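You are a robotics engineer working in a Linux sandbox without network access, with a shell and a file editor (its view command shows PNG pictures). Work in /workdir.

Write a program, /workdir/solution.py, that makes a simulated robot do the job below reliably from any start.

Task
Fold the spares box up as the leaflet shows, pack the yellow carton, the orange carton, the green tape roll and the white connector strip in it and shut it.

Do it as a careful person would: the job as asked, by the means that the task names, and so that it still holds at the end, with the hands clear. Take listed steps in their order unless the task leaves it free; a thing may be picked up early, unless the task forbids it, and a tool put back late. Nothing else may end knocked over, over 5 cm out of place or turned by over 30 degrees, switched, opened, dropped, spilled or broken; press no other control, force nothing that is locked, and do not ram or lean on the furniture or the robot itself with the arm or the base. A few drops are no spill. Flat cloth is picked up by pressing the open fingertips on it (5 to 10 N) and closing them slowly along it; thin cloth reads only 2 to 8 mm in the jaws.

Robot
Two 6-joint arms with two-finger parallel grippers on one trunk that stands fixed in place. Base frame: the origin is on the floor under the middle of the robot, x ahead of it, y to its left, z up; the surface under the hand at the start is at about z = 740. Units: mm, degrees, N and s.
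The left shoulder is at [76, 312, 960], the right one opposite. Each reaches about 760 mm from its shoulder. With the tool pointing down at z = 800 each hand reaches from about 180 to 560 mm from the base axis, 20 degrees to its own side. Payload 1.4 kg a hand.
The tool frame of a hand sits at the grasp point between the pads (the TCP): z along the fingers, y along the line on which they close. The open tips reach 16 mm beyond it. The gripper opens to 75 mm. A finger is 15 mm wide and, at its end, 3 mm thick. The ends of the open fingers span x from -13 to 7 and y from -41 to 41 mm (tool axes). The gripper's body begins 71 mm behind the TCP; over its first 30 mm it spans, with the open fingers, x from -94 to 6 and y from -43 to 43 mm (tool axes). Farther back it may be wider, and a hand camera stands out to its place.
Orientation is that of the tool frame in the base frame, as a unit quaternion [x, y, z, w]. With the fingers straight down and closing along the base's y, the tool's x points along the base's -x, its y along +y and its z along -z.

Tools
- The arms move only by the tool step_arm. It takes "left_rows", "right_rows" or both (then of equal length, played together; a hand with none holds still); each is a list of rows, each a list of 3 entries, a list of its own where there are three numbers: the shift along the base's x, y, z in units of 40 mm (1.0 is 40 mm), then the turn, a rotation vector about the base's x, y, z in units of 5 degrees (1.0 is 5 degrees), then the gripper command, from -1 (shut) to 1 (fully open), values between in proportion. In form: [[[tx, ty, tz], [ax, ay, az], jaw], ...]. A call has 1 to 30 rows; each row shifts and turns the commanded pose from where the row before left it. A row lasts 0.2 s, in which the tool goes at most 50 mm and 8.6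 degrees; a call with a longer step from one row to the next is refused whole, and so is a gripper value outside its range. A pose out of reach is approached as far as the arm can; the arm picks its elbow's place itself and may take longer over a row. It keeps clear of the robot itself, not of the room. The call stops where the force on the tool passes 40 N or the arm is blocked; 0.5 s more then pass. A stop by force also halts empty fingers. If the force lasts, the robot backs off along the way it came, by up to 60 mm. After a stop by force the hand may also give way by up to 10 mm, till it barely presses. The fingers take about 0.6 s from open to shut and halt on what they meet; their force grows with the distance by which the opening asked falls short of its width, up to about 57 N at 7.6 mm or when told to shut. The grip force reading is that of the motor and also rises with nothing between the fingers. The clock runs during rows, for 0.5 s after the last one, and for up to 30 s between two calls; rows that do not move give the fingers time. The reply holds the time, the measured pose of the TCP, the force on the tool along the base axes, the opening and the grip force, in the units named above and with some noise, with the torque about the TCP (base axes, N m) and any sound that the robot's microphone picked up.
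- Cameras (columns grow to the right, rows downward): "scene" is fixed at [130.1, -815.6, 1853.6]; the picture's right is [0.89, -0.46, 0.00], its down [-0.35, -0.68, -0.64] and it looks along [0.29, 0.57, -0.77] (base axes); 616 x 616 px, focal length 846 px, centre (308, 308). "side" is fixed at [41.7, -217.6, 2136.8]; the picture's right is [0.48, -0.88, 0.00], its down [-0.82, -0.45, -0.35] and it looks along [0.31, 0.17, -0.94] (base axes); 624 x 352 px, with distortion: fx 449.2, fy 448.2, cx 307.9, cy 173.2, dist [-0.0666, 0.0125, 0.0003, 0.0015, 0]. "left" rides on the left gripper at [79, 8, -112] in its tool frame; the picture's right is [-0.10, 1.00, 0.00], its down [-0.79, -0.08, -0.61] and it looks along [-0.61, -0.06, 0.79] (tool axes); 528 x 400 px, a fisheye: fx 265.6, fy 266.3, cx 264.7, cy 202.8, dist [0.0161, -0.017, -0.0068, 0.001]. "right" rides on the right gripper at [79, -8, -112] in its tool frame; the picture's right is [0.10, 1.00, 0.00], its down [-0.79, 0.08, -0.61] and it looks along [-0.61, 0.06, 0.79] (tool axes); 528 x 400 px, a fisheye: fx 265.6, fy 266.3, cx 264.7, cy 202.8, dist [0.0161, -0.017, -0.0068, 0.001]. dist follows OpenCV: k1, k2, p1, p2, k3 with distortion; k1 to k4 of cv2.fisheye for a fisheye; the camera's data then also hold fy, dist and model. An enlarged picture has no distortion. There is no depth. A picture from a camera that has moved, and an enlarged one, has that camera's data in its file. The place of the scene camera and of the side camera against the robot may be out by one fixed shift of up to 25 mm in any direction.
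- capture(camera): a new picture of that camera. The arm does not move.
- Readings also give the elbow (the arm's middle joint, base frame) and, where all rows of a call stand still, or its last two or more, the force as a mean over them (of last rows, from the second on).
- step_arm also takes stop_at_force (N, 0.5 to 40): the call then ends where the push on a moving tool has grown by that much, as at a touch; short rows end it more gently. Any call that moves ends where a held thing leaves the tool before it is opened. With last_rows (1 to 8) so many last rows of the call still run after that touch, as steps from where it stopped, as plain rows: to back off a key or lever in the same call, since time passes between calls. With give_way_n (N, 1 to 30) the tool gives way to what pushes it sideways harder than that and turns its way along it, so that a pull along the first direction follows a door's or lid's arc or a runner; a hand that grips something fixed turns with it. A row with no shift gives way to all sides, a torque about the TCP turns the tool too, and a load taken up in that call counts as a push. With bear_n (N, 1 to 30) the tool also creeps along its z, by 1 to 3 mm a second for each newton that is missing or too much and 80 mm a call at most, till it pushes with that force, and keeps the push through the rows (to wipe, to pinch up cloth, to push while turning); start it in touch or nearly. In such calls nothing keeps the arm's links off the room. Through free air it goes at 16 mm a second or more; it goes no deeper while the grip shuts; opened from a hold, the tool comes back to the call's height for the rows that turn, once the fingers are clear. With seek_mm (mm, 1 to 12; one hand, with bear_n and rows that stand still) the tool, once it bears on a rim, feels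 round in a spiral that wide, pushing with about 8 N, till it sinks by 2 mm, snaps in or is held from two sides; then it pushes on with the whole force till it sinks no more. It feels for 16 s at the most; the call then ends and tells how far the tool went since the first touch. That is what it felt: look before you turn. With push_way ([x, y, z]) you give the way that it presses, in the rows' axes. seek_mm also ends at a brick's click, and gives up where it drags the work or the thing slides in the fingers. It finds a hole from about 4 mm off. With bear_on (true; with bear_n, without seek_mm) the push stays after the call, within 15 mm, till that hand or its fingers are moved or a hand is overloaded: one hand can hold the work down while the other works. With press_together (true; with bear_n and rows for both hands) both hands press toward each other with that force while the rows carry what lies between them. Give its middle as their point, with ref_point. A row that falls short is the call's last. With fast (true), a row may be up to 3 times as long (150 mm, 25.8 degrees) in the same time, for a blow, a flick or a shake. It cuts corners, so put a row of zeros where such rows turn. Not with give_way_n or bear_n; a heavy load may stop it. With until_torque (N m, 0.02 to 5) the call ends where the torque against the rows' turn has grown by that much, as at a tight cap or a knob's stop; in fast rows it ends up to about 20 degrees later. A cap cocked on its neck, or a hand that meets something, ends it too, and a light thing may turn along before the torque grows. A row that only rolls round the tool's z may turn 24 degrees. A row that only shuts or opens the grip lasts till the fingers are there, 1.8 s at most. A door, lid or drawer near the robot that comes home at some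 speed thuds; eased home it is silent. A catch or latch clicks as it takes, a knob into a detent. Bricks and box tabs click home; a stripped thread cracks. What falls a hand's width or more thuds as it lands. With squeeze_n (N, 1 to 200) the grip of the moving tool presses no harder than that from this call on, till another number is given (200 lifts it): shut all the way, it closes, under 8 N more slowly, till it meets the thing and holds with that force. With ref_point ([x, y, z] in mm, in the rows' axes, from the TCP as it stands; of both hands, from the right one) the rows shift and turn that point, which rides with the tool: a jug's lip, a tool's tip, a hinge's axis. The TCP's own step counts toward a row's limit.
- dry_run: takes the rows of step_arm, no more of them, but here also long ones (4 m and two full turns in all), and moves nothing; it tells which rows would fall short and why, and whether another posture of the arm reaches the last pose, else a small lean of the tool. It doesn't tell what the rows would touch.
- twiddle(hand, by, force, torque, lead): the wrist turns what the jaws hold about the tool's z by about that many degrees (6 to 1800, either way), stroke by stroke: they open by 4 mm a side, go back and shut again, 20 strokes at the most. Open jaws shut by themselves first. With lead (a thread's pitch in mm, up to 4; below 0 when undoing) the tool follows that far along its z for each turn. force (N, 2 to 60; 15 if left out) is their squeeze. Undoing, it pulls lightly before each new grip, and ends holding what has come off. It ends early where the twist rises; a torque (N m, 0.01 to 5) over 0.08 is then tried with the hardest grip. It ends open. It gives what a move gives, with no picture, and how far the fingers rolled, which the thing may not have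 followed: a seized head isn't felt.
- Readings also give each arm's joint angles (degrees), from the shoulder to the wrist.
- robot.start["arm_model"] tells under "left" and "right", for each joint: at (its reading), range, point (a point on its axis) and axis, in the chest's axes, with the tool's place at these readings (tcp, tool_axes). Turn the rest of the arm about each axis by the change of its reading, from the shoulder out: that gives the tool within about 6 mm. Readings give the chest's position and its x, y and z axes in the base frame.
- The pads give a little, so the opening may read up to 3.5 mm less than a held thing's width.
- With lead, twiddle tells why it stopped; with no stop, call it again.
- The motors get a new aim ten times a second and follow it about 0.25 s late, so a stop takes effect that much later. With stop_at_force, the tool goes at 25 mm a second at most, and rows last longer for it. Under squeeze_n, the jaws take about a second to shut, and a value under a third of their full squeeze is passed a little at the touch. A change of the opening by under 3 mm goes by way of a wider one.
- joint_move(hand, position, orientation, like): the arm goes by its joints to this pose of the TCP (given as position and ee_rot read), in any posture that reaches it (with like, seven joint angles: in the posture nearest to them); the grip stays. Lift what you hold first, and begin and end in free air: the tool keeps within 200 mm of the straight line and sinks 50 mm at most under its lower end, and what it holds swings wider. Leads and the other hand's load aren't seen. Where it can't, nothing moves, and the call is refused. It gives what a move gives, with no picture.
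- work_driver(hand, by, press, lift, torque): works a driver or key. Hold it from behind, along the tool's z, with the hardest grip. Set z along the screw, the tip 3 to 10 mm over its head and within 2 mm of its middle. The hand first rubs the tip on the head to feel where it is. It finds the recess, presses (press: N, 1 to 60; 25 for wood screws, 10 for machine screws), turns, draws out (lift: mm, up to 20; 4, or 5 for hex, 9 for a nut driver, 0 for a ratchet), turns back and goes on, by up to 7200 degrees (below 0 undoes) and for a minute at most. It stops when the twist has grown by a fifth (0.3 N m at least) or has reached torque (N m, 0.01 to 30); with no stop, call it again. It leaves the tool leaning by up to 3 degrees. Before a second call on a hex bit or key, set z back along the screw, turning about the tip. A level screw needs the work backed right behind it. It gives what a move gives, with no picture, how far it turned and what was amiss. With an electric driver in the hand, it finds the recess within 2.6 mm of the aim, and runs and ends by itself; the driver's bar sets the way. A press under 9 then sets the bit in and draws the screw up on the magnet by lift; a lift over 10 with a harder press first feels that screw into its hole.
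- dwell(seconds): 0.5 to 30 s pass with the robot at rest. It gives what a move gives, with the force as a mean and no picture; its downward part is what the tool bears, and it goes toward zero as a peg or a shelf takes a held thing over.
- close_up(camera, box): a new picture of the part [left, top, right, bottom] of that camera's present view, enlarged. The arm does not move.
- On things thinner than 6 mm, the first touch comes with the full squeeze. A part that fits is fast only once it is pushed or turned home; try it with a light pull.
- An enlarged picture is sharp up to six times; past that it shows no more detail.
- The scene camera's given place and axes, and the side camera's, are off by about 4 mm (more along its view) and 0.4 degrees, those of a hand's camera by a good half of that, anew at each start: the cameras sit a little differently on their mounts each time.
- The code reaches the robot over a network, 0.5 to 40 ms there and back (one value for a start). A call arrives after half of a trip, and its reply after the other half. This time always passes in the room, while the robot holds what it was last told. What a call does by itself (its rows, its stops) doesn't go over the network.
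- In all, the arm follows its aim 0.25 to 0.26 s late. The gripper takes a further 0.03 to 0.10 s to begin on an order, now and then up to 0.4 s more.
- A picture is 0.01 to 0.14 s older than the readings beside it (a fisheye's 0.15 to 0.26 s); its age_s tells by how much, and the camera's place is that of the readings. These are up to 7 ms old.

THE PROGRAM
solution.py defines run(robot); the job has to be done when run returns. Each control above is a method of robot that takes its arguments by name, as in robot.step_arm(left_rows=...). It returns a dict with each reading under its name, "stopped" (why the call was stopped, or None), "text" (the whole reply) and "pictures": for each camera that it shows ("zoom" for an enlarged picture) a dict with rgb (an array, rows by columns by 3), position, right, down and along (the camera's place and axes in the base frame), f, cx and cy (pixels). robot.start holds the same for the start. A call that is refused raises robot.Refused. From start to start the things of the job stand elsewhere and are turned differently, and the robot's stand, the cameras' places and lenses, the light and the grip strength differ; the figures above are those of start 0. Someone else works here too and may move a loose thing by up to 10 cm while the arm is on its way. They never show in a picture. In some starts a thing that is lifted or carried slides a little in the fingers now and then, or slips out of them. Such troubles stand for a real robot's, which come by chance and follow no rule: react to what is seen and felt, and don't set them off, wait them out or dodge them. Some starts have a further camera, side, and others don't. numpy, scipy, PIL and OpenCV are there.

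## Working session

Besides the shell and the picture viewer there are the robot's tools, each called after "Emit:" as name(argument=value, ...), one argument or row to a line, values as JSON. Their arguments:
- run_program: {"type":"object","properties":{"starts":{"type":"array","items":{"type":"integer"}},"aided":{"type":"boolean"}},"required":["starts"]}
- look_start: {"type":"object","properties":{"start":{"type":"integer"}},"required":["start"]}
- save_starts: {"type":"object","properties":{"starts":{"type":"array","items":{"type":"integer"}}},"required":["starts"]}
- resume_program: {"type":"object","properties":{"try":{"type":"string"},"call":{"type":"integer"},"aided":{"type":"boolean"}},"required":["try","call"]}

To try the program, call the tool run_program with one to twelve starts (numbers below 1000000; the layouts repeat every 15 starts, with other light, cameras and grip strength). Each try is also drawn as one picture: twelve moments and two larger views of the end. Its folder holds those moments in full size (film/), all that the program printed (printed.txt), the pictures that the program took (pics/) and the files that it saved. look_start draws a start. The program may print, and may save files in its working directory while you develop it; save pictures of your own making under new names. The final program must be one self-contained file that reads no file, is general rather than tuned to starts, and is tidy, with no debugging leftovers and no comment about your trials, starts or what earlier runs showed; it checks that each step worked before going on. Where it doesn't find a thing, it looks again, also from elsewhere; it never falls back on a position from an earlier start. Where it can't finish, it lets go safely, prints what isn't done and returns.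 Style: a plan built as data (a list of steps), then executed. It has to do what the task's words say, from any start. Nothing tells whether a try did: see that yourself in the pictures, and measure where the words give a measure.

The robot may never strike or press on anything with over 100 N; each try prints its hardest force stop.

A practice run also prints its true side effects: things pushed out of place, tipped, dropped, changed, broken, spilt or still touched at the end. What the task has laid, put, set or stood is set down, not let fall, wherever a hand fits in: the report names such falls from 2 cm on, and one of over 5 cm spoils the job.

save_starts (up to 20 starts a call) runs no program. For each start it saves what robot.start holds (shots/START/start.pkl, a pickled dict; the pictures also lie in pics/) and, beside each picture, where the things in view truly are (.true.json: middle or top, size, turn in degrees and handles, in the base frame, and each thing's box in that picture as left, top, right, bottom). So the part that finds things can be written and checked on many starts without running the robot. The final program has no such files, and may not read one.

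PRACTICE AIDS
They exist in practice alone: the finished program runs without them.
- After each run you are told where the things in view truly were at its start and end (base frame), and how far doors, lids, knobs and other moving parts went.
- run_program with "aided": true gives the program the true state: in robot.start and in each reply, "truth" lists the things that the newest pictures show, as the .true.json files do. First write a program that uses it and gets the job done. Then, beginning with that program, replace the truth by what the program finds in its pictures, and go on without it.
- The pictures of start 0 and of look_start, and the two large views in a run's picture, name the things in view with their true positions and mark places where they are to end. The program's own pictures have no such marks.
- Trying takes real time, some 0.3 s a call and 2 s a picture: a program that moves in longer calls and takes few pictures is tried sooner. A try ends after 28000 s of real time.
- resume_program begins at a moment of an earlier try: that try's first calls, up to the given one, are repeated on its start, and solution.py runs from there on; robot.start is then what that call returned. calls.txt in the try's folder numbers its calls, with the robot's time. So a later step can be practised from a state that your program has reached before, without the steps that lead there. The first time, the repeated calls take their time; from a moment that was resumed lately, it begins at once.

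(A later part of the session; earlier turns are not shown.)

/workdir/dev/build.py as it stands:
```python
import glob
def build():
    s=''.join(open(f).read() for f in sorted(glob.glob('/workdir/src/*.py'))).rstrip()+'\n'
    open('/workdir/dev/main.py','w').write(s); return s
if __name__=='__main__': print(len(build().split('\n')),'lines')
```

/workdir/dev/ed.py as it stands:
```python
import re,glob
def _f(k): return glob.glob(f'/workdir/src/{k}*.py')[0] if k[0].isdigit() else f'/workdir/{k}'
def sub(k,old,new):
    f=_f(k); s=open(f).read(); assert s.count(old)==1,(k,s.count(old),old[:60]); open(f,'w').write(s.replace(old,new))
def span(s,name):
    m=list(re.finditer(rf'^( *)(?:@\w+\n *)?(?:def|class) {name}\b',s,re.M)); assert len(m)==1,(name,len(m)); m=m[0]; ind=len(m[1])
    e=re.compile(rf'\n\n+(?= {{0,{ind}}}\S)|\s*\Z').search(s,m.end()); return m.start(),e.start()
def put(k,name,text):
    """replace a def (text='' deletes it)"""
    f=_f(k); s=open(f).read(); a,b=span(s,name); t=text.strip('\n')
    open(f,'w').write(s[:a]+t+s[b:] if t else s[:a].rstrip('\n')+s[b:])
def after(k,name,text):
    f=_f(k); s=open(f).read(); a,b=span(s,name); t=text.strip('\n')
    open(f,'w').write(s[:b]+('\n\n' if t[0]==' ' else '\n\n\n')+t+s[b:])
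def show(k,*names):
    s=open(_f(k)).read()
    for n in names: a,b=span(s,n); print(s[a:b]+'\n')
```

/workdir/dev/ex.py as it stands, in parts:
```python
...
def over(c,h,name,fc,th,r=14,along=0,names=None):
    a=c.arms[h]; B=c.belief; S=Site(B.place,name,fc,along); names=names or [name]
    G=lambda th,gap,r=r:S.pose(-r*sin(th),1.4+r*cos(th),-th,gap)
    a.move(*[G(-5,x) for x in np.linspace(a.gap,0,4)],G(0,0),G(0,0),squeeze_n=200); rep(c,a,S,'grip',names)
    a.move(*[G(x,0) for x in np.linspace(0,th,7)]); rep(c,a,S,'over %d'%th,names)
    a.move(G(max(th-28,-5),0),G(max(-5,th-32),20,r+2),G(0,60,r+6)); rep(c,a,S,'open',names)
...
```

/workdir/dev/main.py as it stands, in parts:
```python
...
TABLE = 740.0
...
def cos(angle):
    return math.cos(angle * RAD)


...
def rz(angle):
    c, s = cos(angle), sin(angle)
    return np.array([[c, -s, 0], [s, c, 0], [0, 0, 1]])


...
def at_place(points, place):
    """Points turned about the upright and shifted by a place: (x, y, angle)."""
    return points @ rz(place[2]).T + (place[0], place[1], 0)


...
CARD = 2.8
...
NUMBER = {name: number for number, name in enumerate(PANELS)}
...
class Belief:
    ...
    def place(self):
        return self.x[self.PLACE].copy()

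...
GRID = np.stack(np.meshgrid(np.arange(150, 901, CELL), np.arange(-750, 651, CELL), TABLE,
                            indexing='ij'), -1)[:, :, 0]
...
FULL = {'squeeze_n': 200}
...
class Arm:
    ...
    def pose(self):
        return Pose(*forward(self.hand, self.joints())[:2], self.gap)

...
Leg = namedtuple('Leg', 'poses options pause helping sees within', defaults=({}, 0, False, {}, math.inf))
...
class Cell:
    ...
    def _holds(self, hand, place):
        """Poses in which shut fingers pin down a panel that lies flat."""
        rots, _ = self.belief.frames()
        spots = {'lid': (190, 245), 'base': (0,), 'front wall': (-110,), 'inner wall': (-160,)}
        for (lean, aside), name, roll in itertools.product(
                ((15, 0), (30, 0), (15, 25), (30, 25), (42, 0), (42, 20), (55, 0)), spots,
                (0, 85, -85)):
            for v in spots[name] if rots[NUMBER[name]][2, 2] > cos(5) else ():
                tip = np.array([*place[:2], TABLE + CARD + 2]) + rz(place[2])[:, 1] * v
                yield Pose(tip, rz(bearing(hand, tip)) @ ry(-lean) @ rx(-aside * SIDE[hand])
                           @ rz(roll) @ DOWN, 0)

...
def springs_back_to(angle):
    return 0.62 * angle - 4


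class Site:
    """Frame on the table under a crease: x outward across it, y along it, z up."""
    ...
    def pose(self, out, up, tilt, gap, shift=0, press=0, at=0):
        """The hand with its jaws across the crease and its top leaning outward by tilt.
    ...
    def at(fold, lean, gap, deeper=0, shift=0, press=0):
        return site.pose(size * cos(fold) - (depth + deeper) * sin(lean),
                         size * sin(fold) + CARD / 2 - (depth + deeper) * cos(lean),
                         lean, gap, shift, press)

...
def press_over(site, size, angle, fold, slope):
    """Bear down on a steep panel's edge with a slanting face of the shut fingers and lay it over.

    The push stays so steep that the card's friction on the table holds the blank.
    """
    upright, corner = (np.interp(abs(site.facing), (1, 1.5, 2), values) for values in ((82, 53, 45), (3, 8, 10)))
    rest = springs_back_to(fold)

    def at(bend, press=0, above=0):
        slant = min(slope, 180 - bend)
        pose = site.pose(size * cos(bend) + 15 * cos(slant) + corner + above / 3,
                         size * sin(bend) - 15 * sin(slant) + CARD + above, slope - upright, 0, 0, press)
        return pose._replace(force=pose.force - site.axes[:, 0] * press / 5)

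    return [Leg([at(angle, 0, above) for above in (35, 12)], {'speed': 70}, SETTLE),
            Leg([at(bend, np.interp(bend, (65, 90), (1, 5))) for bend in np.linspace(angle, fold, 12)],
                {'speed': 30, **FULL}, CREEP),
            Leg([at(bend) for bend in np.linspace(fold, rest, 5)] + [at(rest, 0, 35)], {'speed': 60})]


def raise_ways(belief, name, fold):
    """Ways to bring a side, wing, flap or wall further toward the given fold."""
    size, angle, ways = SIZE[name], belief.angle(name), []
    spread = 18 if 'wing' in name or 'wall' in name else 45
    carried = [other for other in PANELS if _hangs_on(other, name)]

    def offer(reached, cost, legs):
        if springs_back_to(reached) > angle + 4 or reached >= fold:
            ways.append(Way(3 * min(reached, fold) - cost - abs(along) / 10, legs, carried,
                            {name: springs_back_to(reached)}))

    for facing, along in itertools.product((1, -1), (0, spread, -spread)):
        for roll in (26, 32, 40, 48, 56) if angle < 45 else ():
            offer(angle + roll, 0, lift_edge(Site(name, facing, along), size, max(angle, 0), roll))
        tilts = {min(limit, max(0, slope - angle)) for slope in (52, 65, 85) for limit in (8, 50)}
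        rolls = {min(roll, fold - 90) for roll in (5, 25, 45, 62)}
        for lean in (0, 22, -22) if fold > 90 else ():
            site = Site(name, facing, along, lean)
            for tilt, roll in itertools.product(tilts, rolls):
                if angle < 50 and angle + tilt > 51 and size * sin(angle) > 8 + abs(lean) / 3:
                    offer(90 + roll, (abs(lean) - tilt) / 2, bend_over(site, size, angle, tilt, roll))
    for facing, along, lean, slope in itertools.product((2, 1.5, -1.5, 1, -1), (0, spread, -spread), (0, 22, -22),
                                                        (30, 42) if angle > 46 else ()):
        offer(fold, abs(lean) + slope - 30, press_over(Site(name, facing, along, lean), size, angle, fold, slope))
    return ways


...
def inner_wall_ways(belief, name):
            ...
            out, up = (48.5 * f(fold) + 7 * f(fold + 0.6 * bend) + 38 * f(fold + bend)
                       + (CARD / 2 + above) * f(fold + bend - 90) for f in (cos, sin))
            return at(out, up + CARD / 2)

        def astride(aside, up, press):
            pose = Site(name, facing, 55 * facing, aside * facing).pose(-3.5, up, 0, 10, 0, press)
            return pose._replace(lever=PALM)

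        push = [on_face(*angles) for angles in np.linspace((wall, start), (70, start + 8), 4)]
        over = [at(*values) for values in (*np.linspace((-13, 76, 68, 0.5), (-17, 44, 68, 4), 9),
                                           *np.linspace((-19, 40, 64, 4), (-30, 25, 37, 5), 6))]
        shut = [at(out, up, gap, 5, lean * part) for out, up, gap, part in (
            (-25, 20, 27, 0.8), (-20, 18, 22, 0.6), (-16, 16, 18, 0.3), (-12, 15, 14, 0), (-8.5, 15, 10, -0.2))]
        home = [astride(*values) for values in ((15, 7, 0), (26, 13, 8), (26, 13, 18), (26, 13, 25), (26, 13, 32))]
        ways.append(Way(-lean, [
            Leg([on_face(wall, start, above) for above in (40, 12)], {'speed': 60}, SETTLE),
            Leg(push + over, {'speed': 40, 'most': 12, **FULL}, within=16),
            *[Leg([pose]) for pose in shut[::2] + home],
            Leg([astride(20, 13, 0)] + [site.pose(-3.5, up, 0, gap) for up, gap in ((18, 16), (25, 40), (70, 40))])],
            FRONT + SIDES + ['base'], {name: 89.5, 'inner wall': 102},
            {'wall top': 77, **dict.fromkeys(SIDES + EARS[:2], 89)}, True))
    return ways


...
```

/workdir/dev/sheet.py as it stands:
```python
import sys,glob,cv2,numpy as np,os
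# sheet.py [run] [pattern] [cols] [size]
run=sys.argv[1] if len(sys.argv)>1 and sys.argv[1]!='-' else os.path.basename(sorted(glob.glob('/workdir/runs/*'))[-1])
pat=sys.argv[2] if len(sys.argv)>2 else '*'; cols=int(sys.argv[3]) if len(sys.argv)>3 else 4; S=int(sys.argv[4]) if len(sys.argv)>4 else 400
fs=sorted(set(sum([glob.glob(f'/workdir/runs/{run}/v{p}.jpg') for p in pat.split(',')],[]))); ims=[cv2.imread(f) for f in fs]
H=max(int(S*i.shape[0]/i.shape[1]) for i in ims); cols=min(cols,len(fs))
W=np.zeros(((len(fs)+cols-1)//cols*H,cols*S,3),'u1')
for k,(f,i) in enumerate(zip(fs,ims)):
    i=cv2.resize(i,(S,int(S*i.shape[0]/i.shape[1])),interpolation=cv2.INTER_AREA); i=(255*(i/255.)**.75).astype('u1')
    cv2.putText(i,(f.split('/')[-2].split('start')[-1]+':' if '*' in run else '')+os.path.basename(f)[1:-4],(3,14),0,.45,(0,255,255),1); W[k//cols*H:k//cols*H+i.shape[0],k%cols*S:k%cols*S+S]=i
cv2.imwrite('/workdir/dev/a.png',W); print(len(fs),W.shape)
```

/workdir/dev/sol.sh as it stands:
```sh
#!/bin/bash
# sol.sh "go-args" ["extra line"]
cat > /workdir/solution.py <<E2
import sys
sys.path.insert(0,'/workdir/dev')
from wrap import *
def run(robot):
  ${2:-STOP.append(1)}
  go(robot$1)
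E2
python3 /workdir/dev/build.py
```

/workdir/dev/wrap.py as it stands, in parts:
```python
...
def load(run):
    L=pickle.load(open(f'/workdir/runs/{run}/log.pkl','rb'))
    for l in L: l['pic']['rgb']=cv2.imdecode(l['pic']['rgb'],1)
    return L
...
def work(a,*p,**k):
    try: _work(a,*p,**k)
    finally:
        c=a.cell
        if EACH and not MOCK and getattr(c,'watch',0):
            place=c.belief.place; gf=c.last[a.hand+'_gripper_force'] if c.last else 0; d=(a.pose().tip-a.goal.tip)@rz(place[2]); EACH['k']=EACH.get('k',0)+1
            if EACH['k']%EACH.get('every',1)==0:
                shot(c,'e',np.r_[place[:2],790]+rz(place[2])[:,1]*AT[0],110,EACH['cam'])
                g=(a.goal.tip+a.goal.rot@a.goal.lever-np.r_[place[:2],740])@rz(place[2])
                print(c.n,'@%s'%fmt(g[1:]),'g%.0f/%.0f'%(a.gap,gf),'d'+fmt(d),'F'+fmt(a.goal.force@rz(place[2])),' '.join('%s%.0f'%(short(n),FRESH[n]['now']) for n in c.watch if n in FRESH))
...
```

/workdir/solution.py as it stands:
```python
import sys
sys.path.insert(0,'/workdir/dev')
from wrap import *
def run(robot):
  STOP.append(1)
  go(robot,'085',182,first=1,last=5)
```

```bash
cd /workdir/dev && python3 - <<'EOF'
from ed import *
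sub('70',"np.interp(bend, (65, 90), (1, 5))","np.interp(bend, (90, 125), (0, 5))")
sub('70','''    def offer(reached, cost, legs):''','''    def offer(reached, cost, legs, held=False):''')
sub('70',"{name: springs_back_to(reached)}))","{name: springs_back_to(reached)}, held=held))")
sub('70',"offer(fold, abs(lean) + slope - 30, press_over(Site(name, facing, along, lean), size, angle, fold, slope))",
 "site = Site(name, facing, along, lean)\n        offer(fold, abs(lean) + slope - 30, press_over(site, size, angle, fold, slope), True)")
sub('70','''lay it over.

    The push stays so steep that the card's friction on the table holds the blank.
    """''','''lay it over."""''')
sub('60','''        spots = {'lid': (190, 245), 'base': (0,), 'front wall': (-110,), 'inner wall': (-160,)}
''','''        spots = {'lid': ((0, 190), (0, 245), (55, 160), (-55, 160), (55, 260), (-55, 260)), 'base': ((0, 0),),
                 'front wall': ((0, -110),), 'inner wall': ((0, -160),)}
''')
sub('60','''            for v in spots[name] if rots[NUMBER[name]][2, 2] > cos(5) else ():
                tip = np.array([*place[:2], TABLE + CARD + 2]) + rz(place[2])[:, 1] * v
''','''            for spot in spots[name] if rots[NUMBER[name]][2, 2] > cos(5) else ():
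                tip = at_place(np.array([*spot, TABLE + CARD + 2]), place)
''')
EOF
./sol.sh ",'085',182,first=1,last=5" "STOP.append(1)"; python3 mock.py 0 | tail -3; python3 - <<'EOF'
import sys,pickle,glob
sys.path.insert(0,'/workdir/dev')
from wrap import *
for f in sorted(glob.glob('/tmp/mock/s*.pkl')):
    o=pickle.load(open(f,'rb')); c=o[0] if isinstance(o,tuple) else o
    t=c.table if hasattr(c,'table') else [x for x in o if isinstance(x,Table)][0]
    print(f,[int(GRID[np.argmax(t.depth[:,j]>0),j,0]) for j in range(50,250,25)])
EOF
```

```text
1918 lines
L0 [r ls m450 held] [r rs m450 held] |1 0s| [r lfe m-41 held] [r lbe m-41 held] [r rbe m-46 held] [r rfe m-46 held] |2 1s| [r iw m118] |3 0s| [r slide 423,-146,14 m20] [r fw m50 held] |4 0s| [r iw m55 held] |5 0s| END
/tmp/mock/s0.pkl [270, 270, 265, 265, 265, 265, 260, 260]
/tmp/mock/s1.pkl [230, 230, 225, 225, 225, 220, 220, 220]
/tmp/mock/s2.pkl [260, 260, 260, 265, 265, 270, 270, 270]
/tmp/mock/s3.pkl [150, 270, 270, 270, 265, 265, 265, 265]
/tmp/mock/s4.pkl [340, 320, 315, 310, 310, 305, 305, 300]
/tmp/mock/s5.pkl [330, 270, 270, 275, 275, 275, 280, 280]
/tmp/mock/s6.pkl [150, 330, 320, 320, 315, 310, 310, 305]
/tmp/mock/s7.pkl [150, 325, 325, 325, 325, 325, 330, 330]Traceback (most recent call last):
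  File "<stdin>", line 6, in <module>
IndexError: list index out of range
```

Emit:
resume_program(
  try="085_start0",
  call=182,
  aided=true,
)

```text
start 0: the program ran to its end; ended at 866 s after 166 calls; force stops 0; side effects: sb box lid is still touched; picture: runs/096_start0/film.png
truly, at the start (base frame, mm): spares box middle [489.0, -187.0, 741.0], turned 19.0 degrees; yellow carton middle [335.0, 202.0, 749.0], turned -115.0 degrees; spares box inside top [488.0, -185.0, 743.0], turned 19.0 degrees; orange carton middle [475.0, 176.0, 749.0], turned -90.0 degrees; green tape roll middle [645.0, 43.0, 749.0], turned 128.0 degrees; white connector strip middle [571.0, 167.0, 748.0], turned -160.0 degrees; ring burr middle [355.0, 540.0, 752.0], turned -90.0 degrees; spares box left back ear middle [350.0, -124.0, 741.0], turned to 0.0 degrees (shut 90.0, open 0.0); brass thumb nut middle [355.0, 465.0, 747.0], turned -90.0 degrees; spares box left lid wing middle [325.0, -22.0, 741.0], turned to 0.0 degrees (shut 90.0, open 0.0); coffee grinder middle [495.0, 465.0, 808.0], turned -90.0 degrees; spares box left side middle [384.0, -223.0, 741.0], turned to 0.0 degrees (shut 90.0, open 0.0); rusty burr middle [355.0, 375.0, 755.0], turned -90.0 degrees; spares box back wall middle [454.0, -87.0, 741.0], turned to -0.0 degrees (shut 90.0, open 0.0); spares box lid middle [421.0, 8.0, 741.0], turned to 0.0 degrees (shut 90.0, open 0.0); hopper lid middle [470.0, 625.0, 754.0], turned -90.0 degrees
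truly, at the end (base frame, mm): spares box middle [387.0, -177.0, 742.0], turned 16.0 degrees; yellow carton middle [335.0, 202.0, 749.0], turned -115.0 degrees; spares box inside top [387.0, -176.0, 743.0], turned 16.0 degrees; orange carton middle [475.0, 176.0, 749.0], turned -90.0 degrees; green tape roll middle [645.0, 43.0, 749.0], turned 128.0 degrees; white connector strip middle [571.0, 167.0, 748.0], turned -160.0 degrees; spares box lid flap middle [306.0, 114.0, 741.0], turned to 0.5 degrees (shut 90.0, open 0.0); spares box lid middle [332.0, 21.0, 741.0], turned to -0.0 degrees (shut 90.0, open 0.0); spares box left lid wing middle [234.0, -3.0, 741.0], turned to 0.1 degrees (shut 90.0, open 0.0); spares box inner wall middle [414.0, -274.0, 808.0], turned to 9.1 degrees (shut 90.0, open 0.0); spares box right lid wing middle [428.0, 51.0, 742.0], turned to 0.2 degrees (shut 90.0, open 0.0); spares box wall top middle [417.0, -284.0, 783.0], turned to 51.3 degrees (shut 90.0, open 0.0); spares box back wall middle [359.0, -75.0, 742.0], turned to -0.1 degrees (shut 90.0, open 0.0); spares box front wall middle [413.0, -270.0, 761.0], turned to 52.1 degrees (shut 90.0, open 0.0); spares box left front ear middle [350.0, -272.0, 769.0], turned to 83.3 degrees (shut 90.0, open 0.0); spares box right front ear middle [468.0, -240.0, 770.0], turned to 83.0 degrees (shut 90.0, open 0.0)
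truly, parts that move: spares box left back ear turns from 90 (shut) to 0 (open) degrees: 0 at the start, -13.3 to 140.2 on the way, 82.9 at the end; spares box left lid wing turns from 90 (shut) to 0 (open) degrees: 0 at the start, 0 to 0.1 on the way, 0.1 at the end; spares box left side turns from 90 (shut) to 0 (open) degrees: 0 at the start, 0 to 142.4 on the way, 82 at the end; spares box back wall turns from 90 (shut) to 0 (open) degrees: -0 at the start, -0.9 to 6.5 on the way, -0.1 at the end; spares box lid turns from 90 (shut) to 0 (open) degrees: 0 at the start, -0.1 to 1.2 on the way, -0 at the end; spares box right side turns from 90 (shut) to 0 (open) degrees: 70.9 at the start, 70.9 to 141.3 on the way, 84.2 at the end; spares box front wall turns from 90 (shut) to 0 (open) degrees: 0.3 at the start, -0.2 to 90.7 on the way, 52.1 at the end; spares box right back ear turns from 90 (shut) to 0 (open) degrees: 1 at the start, -10.9 to 137 on the way, 80.9 at the end
[r ls m450 held] 193   r g0 ls142 195 seen 444,-178,23 /447,-179,23 t0 ls=87/85 [217.5 283.5]
[r rs m450 held] 209   r g0 rs141 211 seen 443,-176,23 /447,-179,23 t0 rs=84/84 [188. 208.]
CK 211 step 1
[r lfe m-41 held] 218   r g2 lfe140 220 seen 443,-177,23 /447,-179,23 t0 lfe=83/83 [250. 283.]
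[r lbe m-41 held] 233   r g2 lbe140 235 seen 444,-179,23 /447,-182,23 t0 lbe=84/83 [314. 347.]
[r rbe m-46 held]    !! 241  ["left hand out of reach, approached as far as the arm can: row 7 (row 7: the arm would meet the robot's body; short by 13.0 mm and 2.0 degrees)"]
249   r g2 rbe137 251 seen 448,-176,23 /451,-181,23 t0 rbe=83/82 [240. 260.]
[r rfe m-46 held] 258   r g2 rfe140 260 seen 450,-182,23 /451,-182,23 t0 rfe=82/83 [246. 284.]
CK 260 step 2
[r iw m118] 278   r g38 fw0 wt8 iw35 280 seen 447,-177,23 /452,-179,23 t0 fw=0/0 wt=0/0 iw=13/16 [258.  289.5]
[r iw m135] 293   r g41 fw-0 wt4 iw49 295 seen 445,-171,24 /450,-174,23 t0 fw=0/0 wt=0/0 iw=23/25 [178.5 201. ]
CK 295 step 3
[r slide 384,-170,15 m20] 300   r  302 seen 383,-173,16 /387,-177,15 t0 l=0/? [161. 204.]
[r fw m50 held] 326   r g2 fw90 wt4 iw37 328 seen 382,-175,16 /387,-177,16 t0 fw=55/52 wt=0/2 iw=30/33 [229.  280.5]
CK 328 step 4
[r iw m55 held] 346   r g2 fw58 wt88 iw-0 348 seen 381,-173,16 /387,-177,16 t0 fw=55/52 wt=38/51 iw=18/9 [193.5 221.5]
CK 348 step 5
```

```bash
cd /workdir/dev && ./sol.sh ",'096',348,last=6" "STOP.append(1); AT[0]=-70; EACH.update(cam='side'); PLAN[6]=PLAN[6]._replace(action=lambda c,n,l,w:c.perform(w(c.belief,n[0])))"
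```

```text
1918 lines
```

Emit:
resume_program(
  try="096_start0",
  call=348,
  aided=true,
)

```text
start 0: the program ran to its end; ended at 925 s after 82 calls; force stops 1, the hardest at 40 N; side effects: sb box front is still touched; sb box inner is still touched; sb box lid is still touched; sb box roll is still touched; picture: runs/097_start0/film.png
truly, at the start (base frame, mm): spares box middle [489.0, -187.0, 741.0], turned 19.0 degrees; yellow carton middle [335.0, 202.0, 749.0], turned -115.0 degrees; spares box inside top [488.0, -185.0, 743.0], turned 19.0 degrees; orange carton middle [475.0, 176.0, 749.0], turned -90.0 degrees; green tape roll middle [645.0, 43.0, 749.0], turned 128.0 degrees; white connector strip middle [571.0, 167.0, 748.0], turned -160.0 degrees; ring burr middle [355.0, 540.0, 752.0], turned -90.0 degrees; spares box left back ear middle [350.0, -124.0, 741.0], turned to 0.0 degrees (shut 90.0, open 0.0); brass thumb nut middle [355.0, 465.0, 747.0], turned -90.0 degrees; spares box left lid wing middle [325.0, -22.0, 741.0], turned to 0.0 degrees (shut 90.0, open 0.0); coffee grinder middle [495.0, 465.0, 808.0], turned -90.0 degrees; spares box left side middle [384.0, -223.0, 741.0], turned to 0.0 degrees (shut 90.0, open 0.0); rusty burr middle [355.0, 375.0, 755.0], turned -90.0 degrees; spares box back wall middle [454.0, -87.0, 741.0], turned to -0.0 degrees (shut 90.0, open 0.0); spares box lid middle [421.0, 8.0, 741.0], turned to 0.0 degrees (shut 90.0, open 0.0); hopper lid middle [470.0, 625.0, 754.0], turned -90.0 degrees
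truly, at the end (base frame, mm): spares box middle [384.0, -179.0, 742.0], turned 14.0 degrees; yellow carton middle [335.0, 202.0, 749.0], turned -115.0 degrees; spares box inside top [384.0, -177.0, 743.0], turned 14.0 degrees; orange carton middle [475.0, 176.0, 749.0], turned -90.0 degrees; green tape roll middle [645.0, 43.0, 749.0], turned 128.0 degrees; white connector strip middle [571.0, 167.0, 748.0], turned -160.0 degrees; spares box left front ear middle [348.0, -269.0, 766.0], turned to 89.6 degrees (shut 90.0, open 0.0); spares box lid flap middle [309.0, 114.0, 742.0], turned to 0.5 degrees (shut 90.0, open 0.0); spares box wall top middle [404.0, -255.0, 791.0], turned to 69.7 degrees (shut 90.0, open 0.0); spares box inner wall middle [403.0, -251.0, 768.0], turned to 108.2 degrees (shut 90.0, open 0.0); spares box front wall middle [405.0, -258.0, 766.0], turned to 89.8 degrees (shut 90.0, open 0.0); spares box lid middle [333.0, 21.0, 742.0], turned to 0.3 degrees (shut 90.0, open 0.0); spares box left side middle [300.0, -200.0, 766.0], turned to 88.3 degrees (shut 90.0, open 0.0); spares box left lid wing middle [235.0, -1.0, 742.0], turned to 0.1 degrees (shut 90.0, open 0.0); spares box right front ear middle [460.0, -240.0, 766.0], turned to 89.6 degrees (shut 90.0, open 0.0); spares box right lid wing middle [430.0, 49.0, 742.0], turned to 0.2 degrees (shut 90.0, open 0.0)
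truly, parts that move: spares box left back ear turns from 90 (shut) to 0 (open) degrees: 0 at the start, -13.3 to 140.2 on the way, 82.9 at the end; spares box left lid wing turns from 90 (shut) to 0 (open) degrees: 0 at the start, 0 to 0.1 on the way, 0.1 at the end; spares box left side turns from 90 (shut) to 0 (open) degrees: 0 at the start, 0 to 142.4 on the way, 88.3 at the end; spares box back wall turns from 90 (shut) to 0 (open) degrees: -0 at the start, -0.9 to 6.5 on the way, -0.1 at the end; spares box lid turns from 90 (shut) to 0 (open) degrees: 0 at the start, -0.1 to 1.2 on the way, 0.3 at the end; spares box right side turns from 90 (shut) to 0 (open) degrees: 70.9 at the start, 70.9 to 141.3 on the way, 84.2 at the end; spares box front wall turns from 90 (shut) to 0 (open) degrees: 0.3 at the start, -0.2 to 90.9 on the way, 89.8 at the end; spares box right back ear turns from 90 (shut) to 0 (open) degrees: 1 at the start, -10.9 to 137 on the way, 80.9 at the end
w61 wt72 iw27 lfe83 rfe84 ls82
371 @-66,60 g68/0 d-1,2,3 F0,0,-2 fw62 wt72 iw28 lfe84 rfe85 ls82
373 @-66,56 g68/1 d-1,5,3 F0,0,-4 fw64 wt71 iw33 lfe89 rfe90 ls84
375 @-65,52 g68/0 d-2,5,-2 F0,-1,-5 fw64 wt79 iw36 lfe89 rfe90 ls90
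377 @-65,48 g68/1 d-2,4,2 F0,-2,-5 fw64 wt79 iw36 lfe89 rfe90 ls90
379 @-64,44 g68/1 d-2,3,5 F0,-2,-6 fw64 wt77 iw39 lfe89 rfe90 ls90
381 @-62,40 g64/1 d-1,2,8 F0,-2,-8 fw65 wt72 iw45 lfe90 rfe90 ls90
383 @-60,37 g58/1 d-1,1,9 F0,-2,-12 fw66 wt65 iw54 lfe90 rfe91 ls90
385 @-58,34 g54/1 d-3,1,10 F1,-1,-16 fw70 wt57 iw64 lfe97 rfe97 ls91
387 @-56,31 g48/0 d-2,1,11 F1,0,-17 fw72 wt56 iw65 lfe99 rfe99 ls92
389 @-54,28 g43/0 d-3,0,13 F1,1,-17 fw73 wt56 iw66 lfe99 rfe99 ls92
391 @-52,25 g38/11 d-3,-3,15 F1,1,-17 fw77 wt36 iw87 lfe99 rfe100 ls92
393 @-56,20 g33/33 d-3,1,19 F0,0,-5 fw83 wt-0 iw122 lfe100 rfe100 ls92
395 @-65,16 g32/50 d-4,6,21 F0,0,-5 fw85 wt-4 iw126 lfe100 rfe100 ls92
397 @-73,15 g25/57 d-1,9,22 F0,0,-5 fw91 wt-2 iw130 lfe99 rfe99 ls92
399 @-78,67 g23/57 d1,8,29 F0,0,0 fw91 wt4 iw128 lfe98 rfe98 ls92
401 @-78,50 g21/57 d1,7,24 F0,0,-8 fw91 wt8 iw127 lfe97 rfe97 ls92
403 @-78,50 g19/51 d-2,6,23 F0,0,-18 fw91 wt11 iw129 lfe96 rfe96 ls92
   !! 404 row 3 (right): force 40 N   [-1.6  0.9 22.6] [-1.   0.1  3.7]
      lag r 0,9,5,-9,1,1 mm -30,-6,-67 q 10,56,80,74,94,-7 g11/10
   !! 405 row 2 (right): the held thing left the tool  [-1.   0.1  3.7] [-0.2  0.3  2.8]
409 @-78,50 g11/4 d-12,2,10 F0,0,-25 fw90 wt70 iw108 lfe90 rfe90 ls88
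   !! 410 row 3 (right): the arm was blocked  [ 0.8  0.  -0.3] [-1.7  0.8  1. ]
      lag r -1,11,6,-11,-1,0 mm -46,-7,-84 q 9,56,82,72,93,-9 g11/10
   !! 414 row 2 (right): the arm was blocked  [-0.8  0.2  0.6] [-0.5  0.6  1.5]
      lag r -1,11,6,-11,-1,2 mm -46,-5,-84 q 9,55,82,71,93,-9 g11/10
   !! 418 row 2 (right): the arm was blocked  [ 0.1  0.8 -0.1] [0.3 0.6 0.2]
      lag r -1,11,6,-11,-1,2 mm -46,-5,-84 q 10,55,82,71,93,-8 g11/10
   !! 422 row 2 (right): the arm was blocked  [0.4 0.  0.4] [ 0.3 -0.5  0.6]
      lag r -1,11,6,-11,-1,2 mm -47,-5,-83 q 9,55,82,71,93,-8 g11/10
   !! 425 row 3 (right): the arm was blocked  [-0.5 -0.4  0.2] [ 0.3 -1.   1.4]
      lag r -1,10,5,-12,-2,2 mm -27,-1,-81 q 9,55,82,71,93,-8 g11/10
   !! 429 row 2 (right): the arm was blocked  [ 0.1 -0.9 -0.7] [ 1.  -1.3  0.9]
      lag r -1,11,6,-11,-1,2 mm -47,-5,-83 q 10,55,82,71,93,-8 g11/10
430 @-77,30 g11/4 d0,0,0 F0,0,0 fw90 wt70 iw108 lfe90 rfe90 ls88
430   r  
FAILED at 430 the right hand met too much force
```

```bash
cd /workdir/dev && head -12 ../runs/097_start0/printed.txt; python3 sheet.py 097_start0 '0375*,0389*,0397*,0403*,0409*,0430*' 3 500
```

```text
[r fw m-8 held] 352 @-109,88 g68/0 d-2,1,0 F0,0,0 fw52 wt51 iw9 lfe83 rfe83
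355 @-97,84 g68/0 d-1,0,-1 F0,0,0 fw52 wt51 iw11 lfe83 rfe83
357 @-88,84 g68/0 d0,0,0 F0,0,0 fw56 wt51 iw15 lfe83 rfe83 ls82
359 @-79,84 g68/0 d0,-1,0 F0,0,0 fw60 wt53 iw16 lfe83 rfe83 ls82
361 @-71,82 g68/0 d1,0,1 F0,0,0 fw65 wt55 iw16 lfe84 rfe84 ls82
363 @-69,76 g68/0 d-1,1,0 F0,0,0 fw64 wt61 iw21 lfe84 rfe84 ls82
365 @-68,72 g68/0 d-1,1,0 F0,0,-1 fw63 wt64 iw22 lfe84 rfe84 ls82
367 @-68,68 g68/0 d-1,1,-1 F0,0,-1 fw61 wt69 iw25 lfe83 rfe83 ls82
369 @-67,64 g68/0 d-1,2,0 F0,0,-1 fw61 wt72 iw27 lfe83 rfe84 ls82
371 @-66,60 g68/0 d-1,2,3 F0,0,-2 fw62 wt72 iw28 lfe84 rfe85 ls82
373 @-66,56 g68/1 d-1,5,3 F0,0,-4 fw64 wt71 iw33 lfe89 rfe90 ls84
375 @-65,52 g68/0 d-2,5,-2 F0,-1,-5 fw64 wt79 iw36 lfe89 rfe90 ls90
6 (560, 1500, 3)
```

View /workdir/dev/a.png

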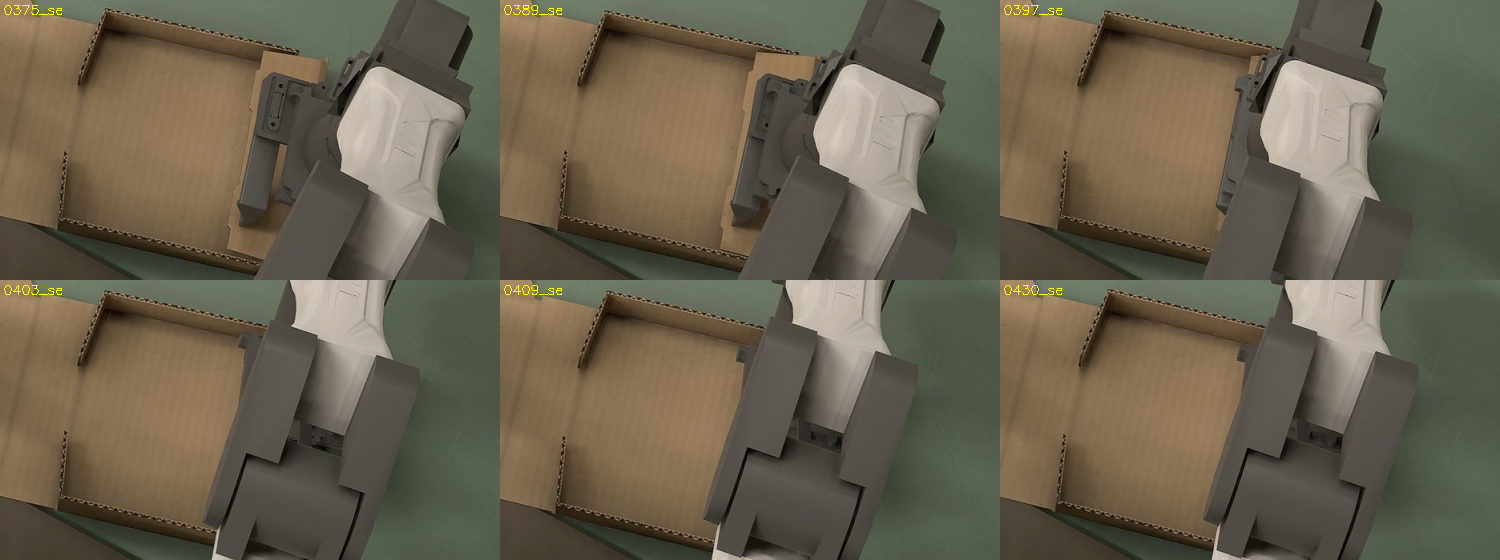

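```bash
cd /workdir/dev && python3 - <<'EOF'
from ed import *
sub('70','''(70, start + 8), 4)]
        over = [at(*values) for values in (*np.linspace((-13, 76, 68, 0.5), (-17, 44, 68, 4), 9),
                                           *np.linspace((-19, 40, 64, 4), (-30, 25, 37, 5), 6))]
        shut = [at(out, up, gap, 5, lean * part) for out, up, gap, part in (
            (-25, 20, 27, 0.8), (-20, 18, 22, 0.6), (-16, 16, 18, 0.3), (-12, 15, 14, 0), (-8.5, 15, 10, -0.2))]
        home = [astride(*values) for values in ((15, 7, 0), (26, 13, 8), (26, 13, 18), (26, 13, 25), (26, 13, 32))]
''','''(72, start + 8), 4)]
        over = [at(*values) for values in ((-23, 74, 68, 0), (-28, 68, 68, 1), (-31, 62, 68, 1), (-33, 56, 68, 2),
                                           (-34, 50, 68, 2), (-34, 44, 62, 3), (-33, 38, 54, 3), (-32, 32, 44, 3),
                                           (-29, 26, 34, 3))]
        shut = [at(out, up, gap, 4, lean * part) for out, up, gap, part in (
            (-25, 21, 27, 0.8), (-20, 18, 22, 0.6), (-16, 16, 18, 0.3), (-12, 15, 14, 0))]
''')
sub('70','''            Leg(push + over, {'speed': 40, 'most': 12, **FULL}, within=16),
            *[Leg([pose]) for pose in shut[::2] + home],
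''','''            Leg(push + over, {'speed': 40, 'most': 8, **FULL}, within=14),
            Leg(shut),
            Leg([astride(*values) for values in ((0, 15, 2), (0, 15, 2), (15, 10, 0), (26, 13, 8))], {'squeeze_n': 9}),
            Leg([astride(26, 13, 17)]),
            Leg([astride(26, 13, 25)], {}, 3),
''')
sub('70',".pose(-3.5, up, 0, 10, 0, press)",".pose(-3.5, up, 0, 4, 0, press)")
EOF
python3 build.py
```

```text
1921 lines
```

Emit:
resume_program(
  try="096_start0",
  call=348,
  aided=true,
)

```text
start 0: the program ran to its end; ended at 903 s after 48 calls; force stops 0; side effects: sb box lid is still touched; picture: runs/098_start0/film.png
truly, at the start (base frame, mm): spares box middle [489.0, -187.0, 741.0], turned 19.0 degrees; yellow carton middle [335.0, 202.0, 749.0], turned -115.0 degrees; spares box inside top [488.0, -185.0, 743.0], turned 19.0 degrees; orange carton middle [475.0, 176.0, 749.0], turned -90.0 degrees; green tape roll middle [645.0, 43.0, 749.0], turned 128.0 degrees; white connector strip middle [571.0, 167.0, 748.0], turned -160.0 degrees; ring burr middle [355.0, 540.0, 752.0], turned -90.0 degrees; spares box left back ear middle [350.0, -124.0, 741.0], turned to 0.0 degrees (shut 90.0, open 0.0); brass thumb nut middle [355.0, 465.0, 747.0], turned -90.0 degrees; spares box left lid wing middle [325.0, -22.0, 741.0], turned to 0.0 degrees (shut 90.0, open 0.0); coffee grinder middle [495.0, 465.0, 808.0], turned -90.0 degrees; spares box left side middle [384.0, -223.0, 741.0], turned to 0.0 degrees (shut 90.0, open 0.0); rusty burr middle [355.0, 375.0, 755.0], turned -90.0 degrees; spares box back wall middle [454.0, -87.0, 741.0], turned to -0.0 degrees (shut 90.0, open 0.0); spares box lid middle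 [421.0, 8.0, 741.0], turned to 0.0 degrees (shut 90.0, open 0.0); hopper lid middle [470.0, 625.0, 754.0], turned -90.0 degrees
truly, at the end (base frame, mm): spares box middle [385.0, -179.0, 742.0], turned 15.0 degrees; yellow carton middle [335.0, 202.0, 749.0], turned -115.0 degrees; spares box inside top [384.0, -178.0, 743.0], turned 15.0 degrees; orange carton middle [475.0, 176.0, 749.0], turned -90.0 degrees; green tape roll middle [645.0, 43.0, 749.0], turned 128.0 degrees; white connector strip middle [571.0, 167.0, 748.0], turned -160.0 degrees; spares box lid flap middle [307.0, 113.0, 741.0], turned to 0.5 degrees (shut 90.0, open 0.0); spares box lid middle [331.0, 20.0, 741.0], turned to -0.0 degrees (shut 90.0, open 0.0); spares box inner wall middle [408.0, -266.0, 800.0], turned to 38.8 degrees (shut 90.0, open 0.0); spares box wall top middle [413.0, -286.0, 783.0], turned to 54.0 degrees (shut 90.0, open 0.0); spares box left lid wing middle [234.0, -3.0, 741.0], turned to 0.1 degrees (shut 90.0, open 0.0); spares box front wall middle [409.0, -272.0, 761.0], turned to 52.3 degrees (shut 90.0, open 0.0); spares box right lid wing middle [428.0, 49.0, 742.0], turned to 0.2 degrees (shut 90.0, open 0.0); spares box right front ear middle [463.0, -243.0, 768.0], turned to 83.1 degrees (shut 90.0, open 0.0); spares box left front ear middle [348.0, -273.0, 768.0], turned to 83.7 degrees (shut 90.0, open 0.0); spares box back wall middle [357.0, -77.0, 742.0], turned to -0.1 degrees (shut 90.0, open 0.0)
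truly, parts that move: spares box left back ear turns from 90 (shut) to 0 (open) degrees: 0 at the start, 0 to 0 on the way, 0 at the end; spares box left lid wing turns from 90 (shut) to 0 (open) degrees: 0 at the start, 0 to 0.1 on the way, 0.1 at the end; spares box left side turns from 90 (shut) to 0 (open) degrees: 0 at the start, 0 to 89.7 on the way, 85.2 at the end; spares box back wall turns from 90 (shut) to 0 (open) degrees: -0 at the start, -0.1 to -0 on the way, -0.1 at the end; spares box lid turns from 90 (shut) to 0 (open) degrees: 0 at the start, -0.1 to 0 on the way, -0 at the end; spares box lid flap turns from 90 (shut) to 0 (open) degrees: 0.5 at the start, 0.5 to 0.5 on the way, 0.5 at the end; spares box inner wall turns from 90 (shut) to 0 (open) degrees: 9.1 at the start, 9.1 to 68.1 on the way, 38.8 at the end; spares box right lid wing turns from 90 (shut) to 0 (open) degrees: 0.2 at the start, 0.2 to 0.2 on the way, 0.2 at the end
[r fw m-8 held] 352 @-109,88 g68/0 d-2,1,0 F0,0,0 fw52 wt51 iw9 lfe83 rfe83
357 @-97,84 g68/0 d-1,1,-1 F0,0,0 fw52 wt51 iw13 lfe83 rfe83
359 @-87,85 g68/0 d0,1,0 F0,0,1 fw57 wt51 iw15 lfe83 rfe83 ls82
361 @-77,84 g68/0 d0,0,0 F0,0,1 fw62 wt53 iw16 lfe84 rfe83 ls82
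363 @-68,82 g68/0 d0,-1,-1 F0,0,1 fw66 wt55 iw17 lfe85 rfe84 ls82
365 @-58,74 g68/0 d0,-1,0 F0,0,1 fw70 wt61 iw20 lfe85 rfe85 ls81
367 @-54,68 g68/0 d-1,0,0 F0,0,0 fw72 wt66 iw23 lfe86 rfe86 ls81
369 @-51,62 g68/0 d0,1,3 F0,0,0 fw75 wt65 iw25 lfe89 rfe90 ls82
371 @-49,56 g68/1 d-1,3,2 F0,0,-2 fw80 wt63 iw32 lfe95 rfe96 ls83
373 @-48,50 g68/0 d-1,3,0 F0,0,-3 fw80 wt71 iw34 lfe94 rfe95 ls87
375 @-48,44 g62/0 d-1,2,-3 F0,-1,-4 fw80 wt80 iw37 lfe89 rfe89 ls90
377 @-48,38 g54/0 d-1,2,1 F0,-1,-3 fw80 wt78 iw41 lfe89 rfe89 ls90
379 @-49,32 g44/0 d0,2,4 F0,-1,-4 fw81 wt73 iw51 lfe89 rfe89 ls90
381 @-53,26 g34/1 d-1,2,-4 F0,-1,-6 fw88 wt88 iw53 lfe89 rfe89 ls89
383 @-69,15 g20/44 d-1,5,3 F0,0,-4 fw89 wt94 iw66 lfe90 rfe90 ls90
385 @-78,50 g21/12 d2,5,5 F0,0,-8 fw89 wt93 iw67 lfe90 rfe90 ls90
387 @-78,50 g21/12 d2,5,5 F0,0,-17 fw89 wt93 iw67 lfe90 rfe90 ls90
389 @-78,50 g21/12 d-1,6,1 F0,0,-25 fw89 wt93 iw67 lfe90 rfe90 ls90
394 @-78,70 g40/0 d1,5,2 F0,0,0 fw52 wt54 iw39 lfe84 rfe83 ls85
394   r g21 fw89 wt93 iw67 lfe90 rfe90 ls90 396 seen 381,-179,15 /385,-179,15 t0 fw=52/52 wt=73/54 iw=20/39 lfe=89/84 rfe=89/83 ls=86/? rs=87/? [179.5 210. ]
CK 396 step 6
```

```bash
cd /workdir/dev && python3 - <<'EOF'
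from ed import *
sub('70','''        shut = [at(out, up, gap, 4, lean * part) for out, up, gap, part in (
            (-25, 21, 27, 0.8), (-20, 18, 22, 0.6), (-16, 16, 18, 0.3), (-12, 15, 14, 0))]
''','''        shut = [at(*values) for values in ((-27, 20, 30, 3, 0), (-25, 15, 26.5, 2, -6), (-21, 15, 23, 1, -2),
                                           (-17.5, 17, 19.5, 0, 4), (-14, 18, 16, 0, 9), (-11, 18, 12.5, 0, 8))]
''')
sub('70',"            Leg(shut),\n","            *[Leg([pose]) for pose in shut],\n")
EOF
./sol.sh ",'096',348,last=6" "STOP.append(1); AT[0]=-70; EACH.update(cam='side',k=-13); PLAN[6]=PLAN[6]._replace(action=lambda c,n,l,w:c.perform(w(c.belief,n[0])))"; sed -i "s/if EACH\['k'\]%EACH/if EACH['k']>0 and EACH['k']%EACH/" wrap.py
```

```text
1921 lines
```

Emit:
resume_program(
  try="096_start0",
  call=348,
  aided=true,
)

```text
start 0: the program ran to its end; ended at 911 s after 47 calls; force stops 0; side effects: sb box lid is still touched; picture: runs/099_start0/film.png
truly, at the start (base frame, mm): spares box middle [489.0, -187.0, 741.0], turned 19.0 degrees; yellow carton middle [335.0, 202.0, 749.0], turned -115.0 degrees; spares box inside top [488.0, -185.0, 743.0], turned 19.0 degrees; orange carton middle [475.0, 176.0, 749.0], turned -90.0 degrees; green tape roll middle [645.0, 43.0, 749.0], turned 128.0 degrees; white connector strip middle [571.0, 167.0, 748.0], turned -160.0 degrees; ring burr middle [355.0, 540.0, 752.0], turned -90.0 degrees; spares box left back ear middle [350.0, -124.0, 741.0], turned to 0.0 degrees (shut 90.0, open 0.0); brass thumb nut middle [355.0, 465.0, 747.0], turned -90.0 degrees; spares box left lid wing middle [325.0, -22.0, 741.0], turned to 0.0 degrees (shut 90.0, open 0.0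); coffee grinder middle [495.0, 465.0, 808.0], turned -90.0 degrees; spares box left side middle [384.0, -223.0, 741.0], turned to 0.0 degrees (shut 90.0, open 0.0); rusty burr middle [355.0, 375.0, 755.0], turned -90.0 degrees; spares box back wall middle [454.0, -87.0, 741.0], turned to -0.0 degrees (shut 90.0, open 0.0); spares box lid middle [421.0, 8.0, 741.0], turned to 0.0 degrees (shut 90.0, open 0.0); hopper lid middle [470.0, 625.0, 754.0], turned -90.0 degrees
truly, at the end (base frame, mm): spares box middle [389.0, -179.0, 742.0], turned 16.0 degrees; yellow carton middle [335.0, 202.0, 749.0], turned -115.0 degrees; spares box inside top [389.0, -177.0, 743.0], turned 16.0 degrees; orange carton middle [475.0, 176.0, 749.0], turned -90.0 degrees; green tape roll middle [645.0, 43.0, 749.0], turned 128.0 degrees; white connector strip middle [571.0, 167.0, 748.0], turned -160.0 degrees; spares box lid flap middle [308.0, 112.0, 742.0], turned to 0.5 degrees (shut 90.0, open 0.0); spares box lid middle [334.0, 20.0, 741.0], turned to 0.0 degrees (shut 90.0, open 0.0); spares box wall top middle [419.0, -285.0, 783.0], turned to 54.7 degrees (shut 90.0, open 0.0); spares box inner wall middle [413.0, -263.0, 795.0], turned to 51.5 degrees (shut 90.0, open 0.0); spares box left lid wing middle [236.0, -4.0, 741.0], turned to 0.1 degrees (shut 90.0, open 0.0); spares box front wall middle [415.0, -272.0, 761.0], turned to 52.3 degrees (shut 90.0, open 0.0); spares box right lid wing middle [430.0, 50.0, 742.0], turned to 0.3 degrees (shut 90.0, open 0.0); spares box left front ear middle [354.0, -273.0, 768.0], turned to 83.7 degrees (shut 90.0, open 0.0); spares box right front ear middle [469.0, -241.0, 768.0], turned to 83.1 degrees (shut 90.0, open 0.0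); spares box back wall middle [361.0, -77.0, 742.0], turned to -0.1 degrees (shut 90.0, open 0.0)
truly, parts that move: spares box left back ear turns from 90 (shut) to 0 (open) degrees: 0 at the start, 0 to 0 on the way, 0 at the end; spares box left lid wing turns from 90 (shut) to 0 (open) degrees: 0 at the start, 0 to 0.1 on the way, 0.1 at the end; spares box left side turns from 90 (shut) to 0 (open) degrees: 0 at the start, 0 to 90 on the way, 85.2 at the end; spares box back wall turns from 90 (shut) to 0 (open) degrees: -0 at the start, -0.1 to -0 on the way, -0.1 at the end; spares box lid turns from 90 (shut) to 0 (open) degrees: 0 at the start, 0 to 0 on the way, 0 at the end; spares box lid flap turns from 90 (shut) to 0 (open) degrees: 0.5 at the start, 0.5 to 0.5 on the way, 0.5 at the end; spares box inner wall turns from 90 (shut) to 0 (open) degrees: 9.1 at the start, 9.1 to 88.5 on the way, 51.5 at the end; spares box right lid wing turns from 90 (shut) to 0 (open) degrees: 0.2 at the start, 0.2 to 0.3 on the way, 0.3 at the end
[r fw m-8 held] 368 @-53,26 g34/1 d-2,2,-6 F0,-1,-6 fw88 wt88 iw55 lfe90 rfe90 ls89
370 @-55,20 g30/2 d-3,2,-2 F0,0,-3 fw88 wt94 iw54 lfe90 rfe90 ls90
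372 @-57,15 g26/16 d-2,0,0 F0,0,-2 fw90 wt95 iw62 lfe90 rfe90 ls90
374 @-60,15 g23/2 d-2,0,0 F0,0,-1 fw89 wt93 iw67 lfe90 rfe90 ls89
   !! 375 row 2 (right): the held thing left the tool  [-0.2  2.  23.5] [-1.4 -0.2  4.8]
378 @-64,17 g20/4 d-4,2,1 F0,0,0 fw89 wt90 iw72 lfe90 rfe90 ls89
380 @-68,18 g17/10 d-2,2,1 F0,0,0 fw89 wt82 iw84 lfe90 rfe90 ls89
382 @-70,18 g16/28 d-3,3,1 F0,0,0 fw89 wt80 iw87 lfe90 rfe90 ls89
384 @-78,50 g17/11 d5,1,5 F0,0,-8 fw89 wt80 iw88 lfe90 rfe90 ls88
386 @-78,50 g17/10 d5,1,4 F0,0,-17 fw89 wt80 iw88 lfe90 rfe90 ls88
388 @-78,50 g17/11 d3,2,1 F0,0,-25 fw89 wt80 iw88 lfe90 rfe90 ls88
393 @-78,70 g40/0 d1,2,-1 F0,0,0 fw52 wt55 iw52 lfe84 rfe83 ls85
393   r g17 fw89 wt80 iw87 lfe90 rfe90 ls88 395 seen 385,-178,16 /389,-179,16 t0 fw=52/52 wt=70/55 iw=41/52 lfe=89/84 rfe=89/83 ls=86/? rs=87/? [191. 231.]
CK 395 step 6
```

```bash
cd /workdir/dev && python3 - <<'EOF'
from ed import *
sub('70','''((-27, 20, 30, 3, 0), (-25, 15, 26.5, 2, -6), (-21, 15, 23, 1, -2),
                                           (-17.5, 17, 19.5, 0, 4), (-14, 18, 16, 0, 9), (-11, 18, 12.5, 0, 8))]
''','''((-27, 19, 33, 3, -4), (-24, 12, 33, 3, -13), (-18, 10, 24, 2, -13),
                                           (-13, 10, 16, 2, -13), (-8, 10, 8, 2, -13), (-8, 10, 4, 2, -12))]
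''')
sub('70',"            *[Leg([pose]) for pose in shut],\n","            Leg(shut[:2]),\n            Leg(shut[2:], {'squeeze_n': 12}),\n")
sub('70',"((0, 15, 2), (0, 15, 2), (15, 10, 0), (26, 13, 8))]","((0, 12, 2), (15, 10, 0), (26, 13, 8))]")
EOF
python3 build.py
```

```text
1922 lines
```

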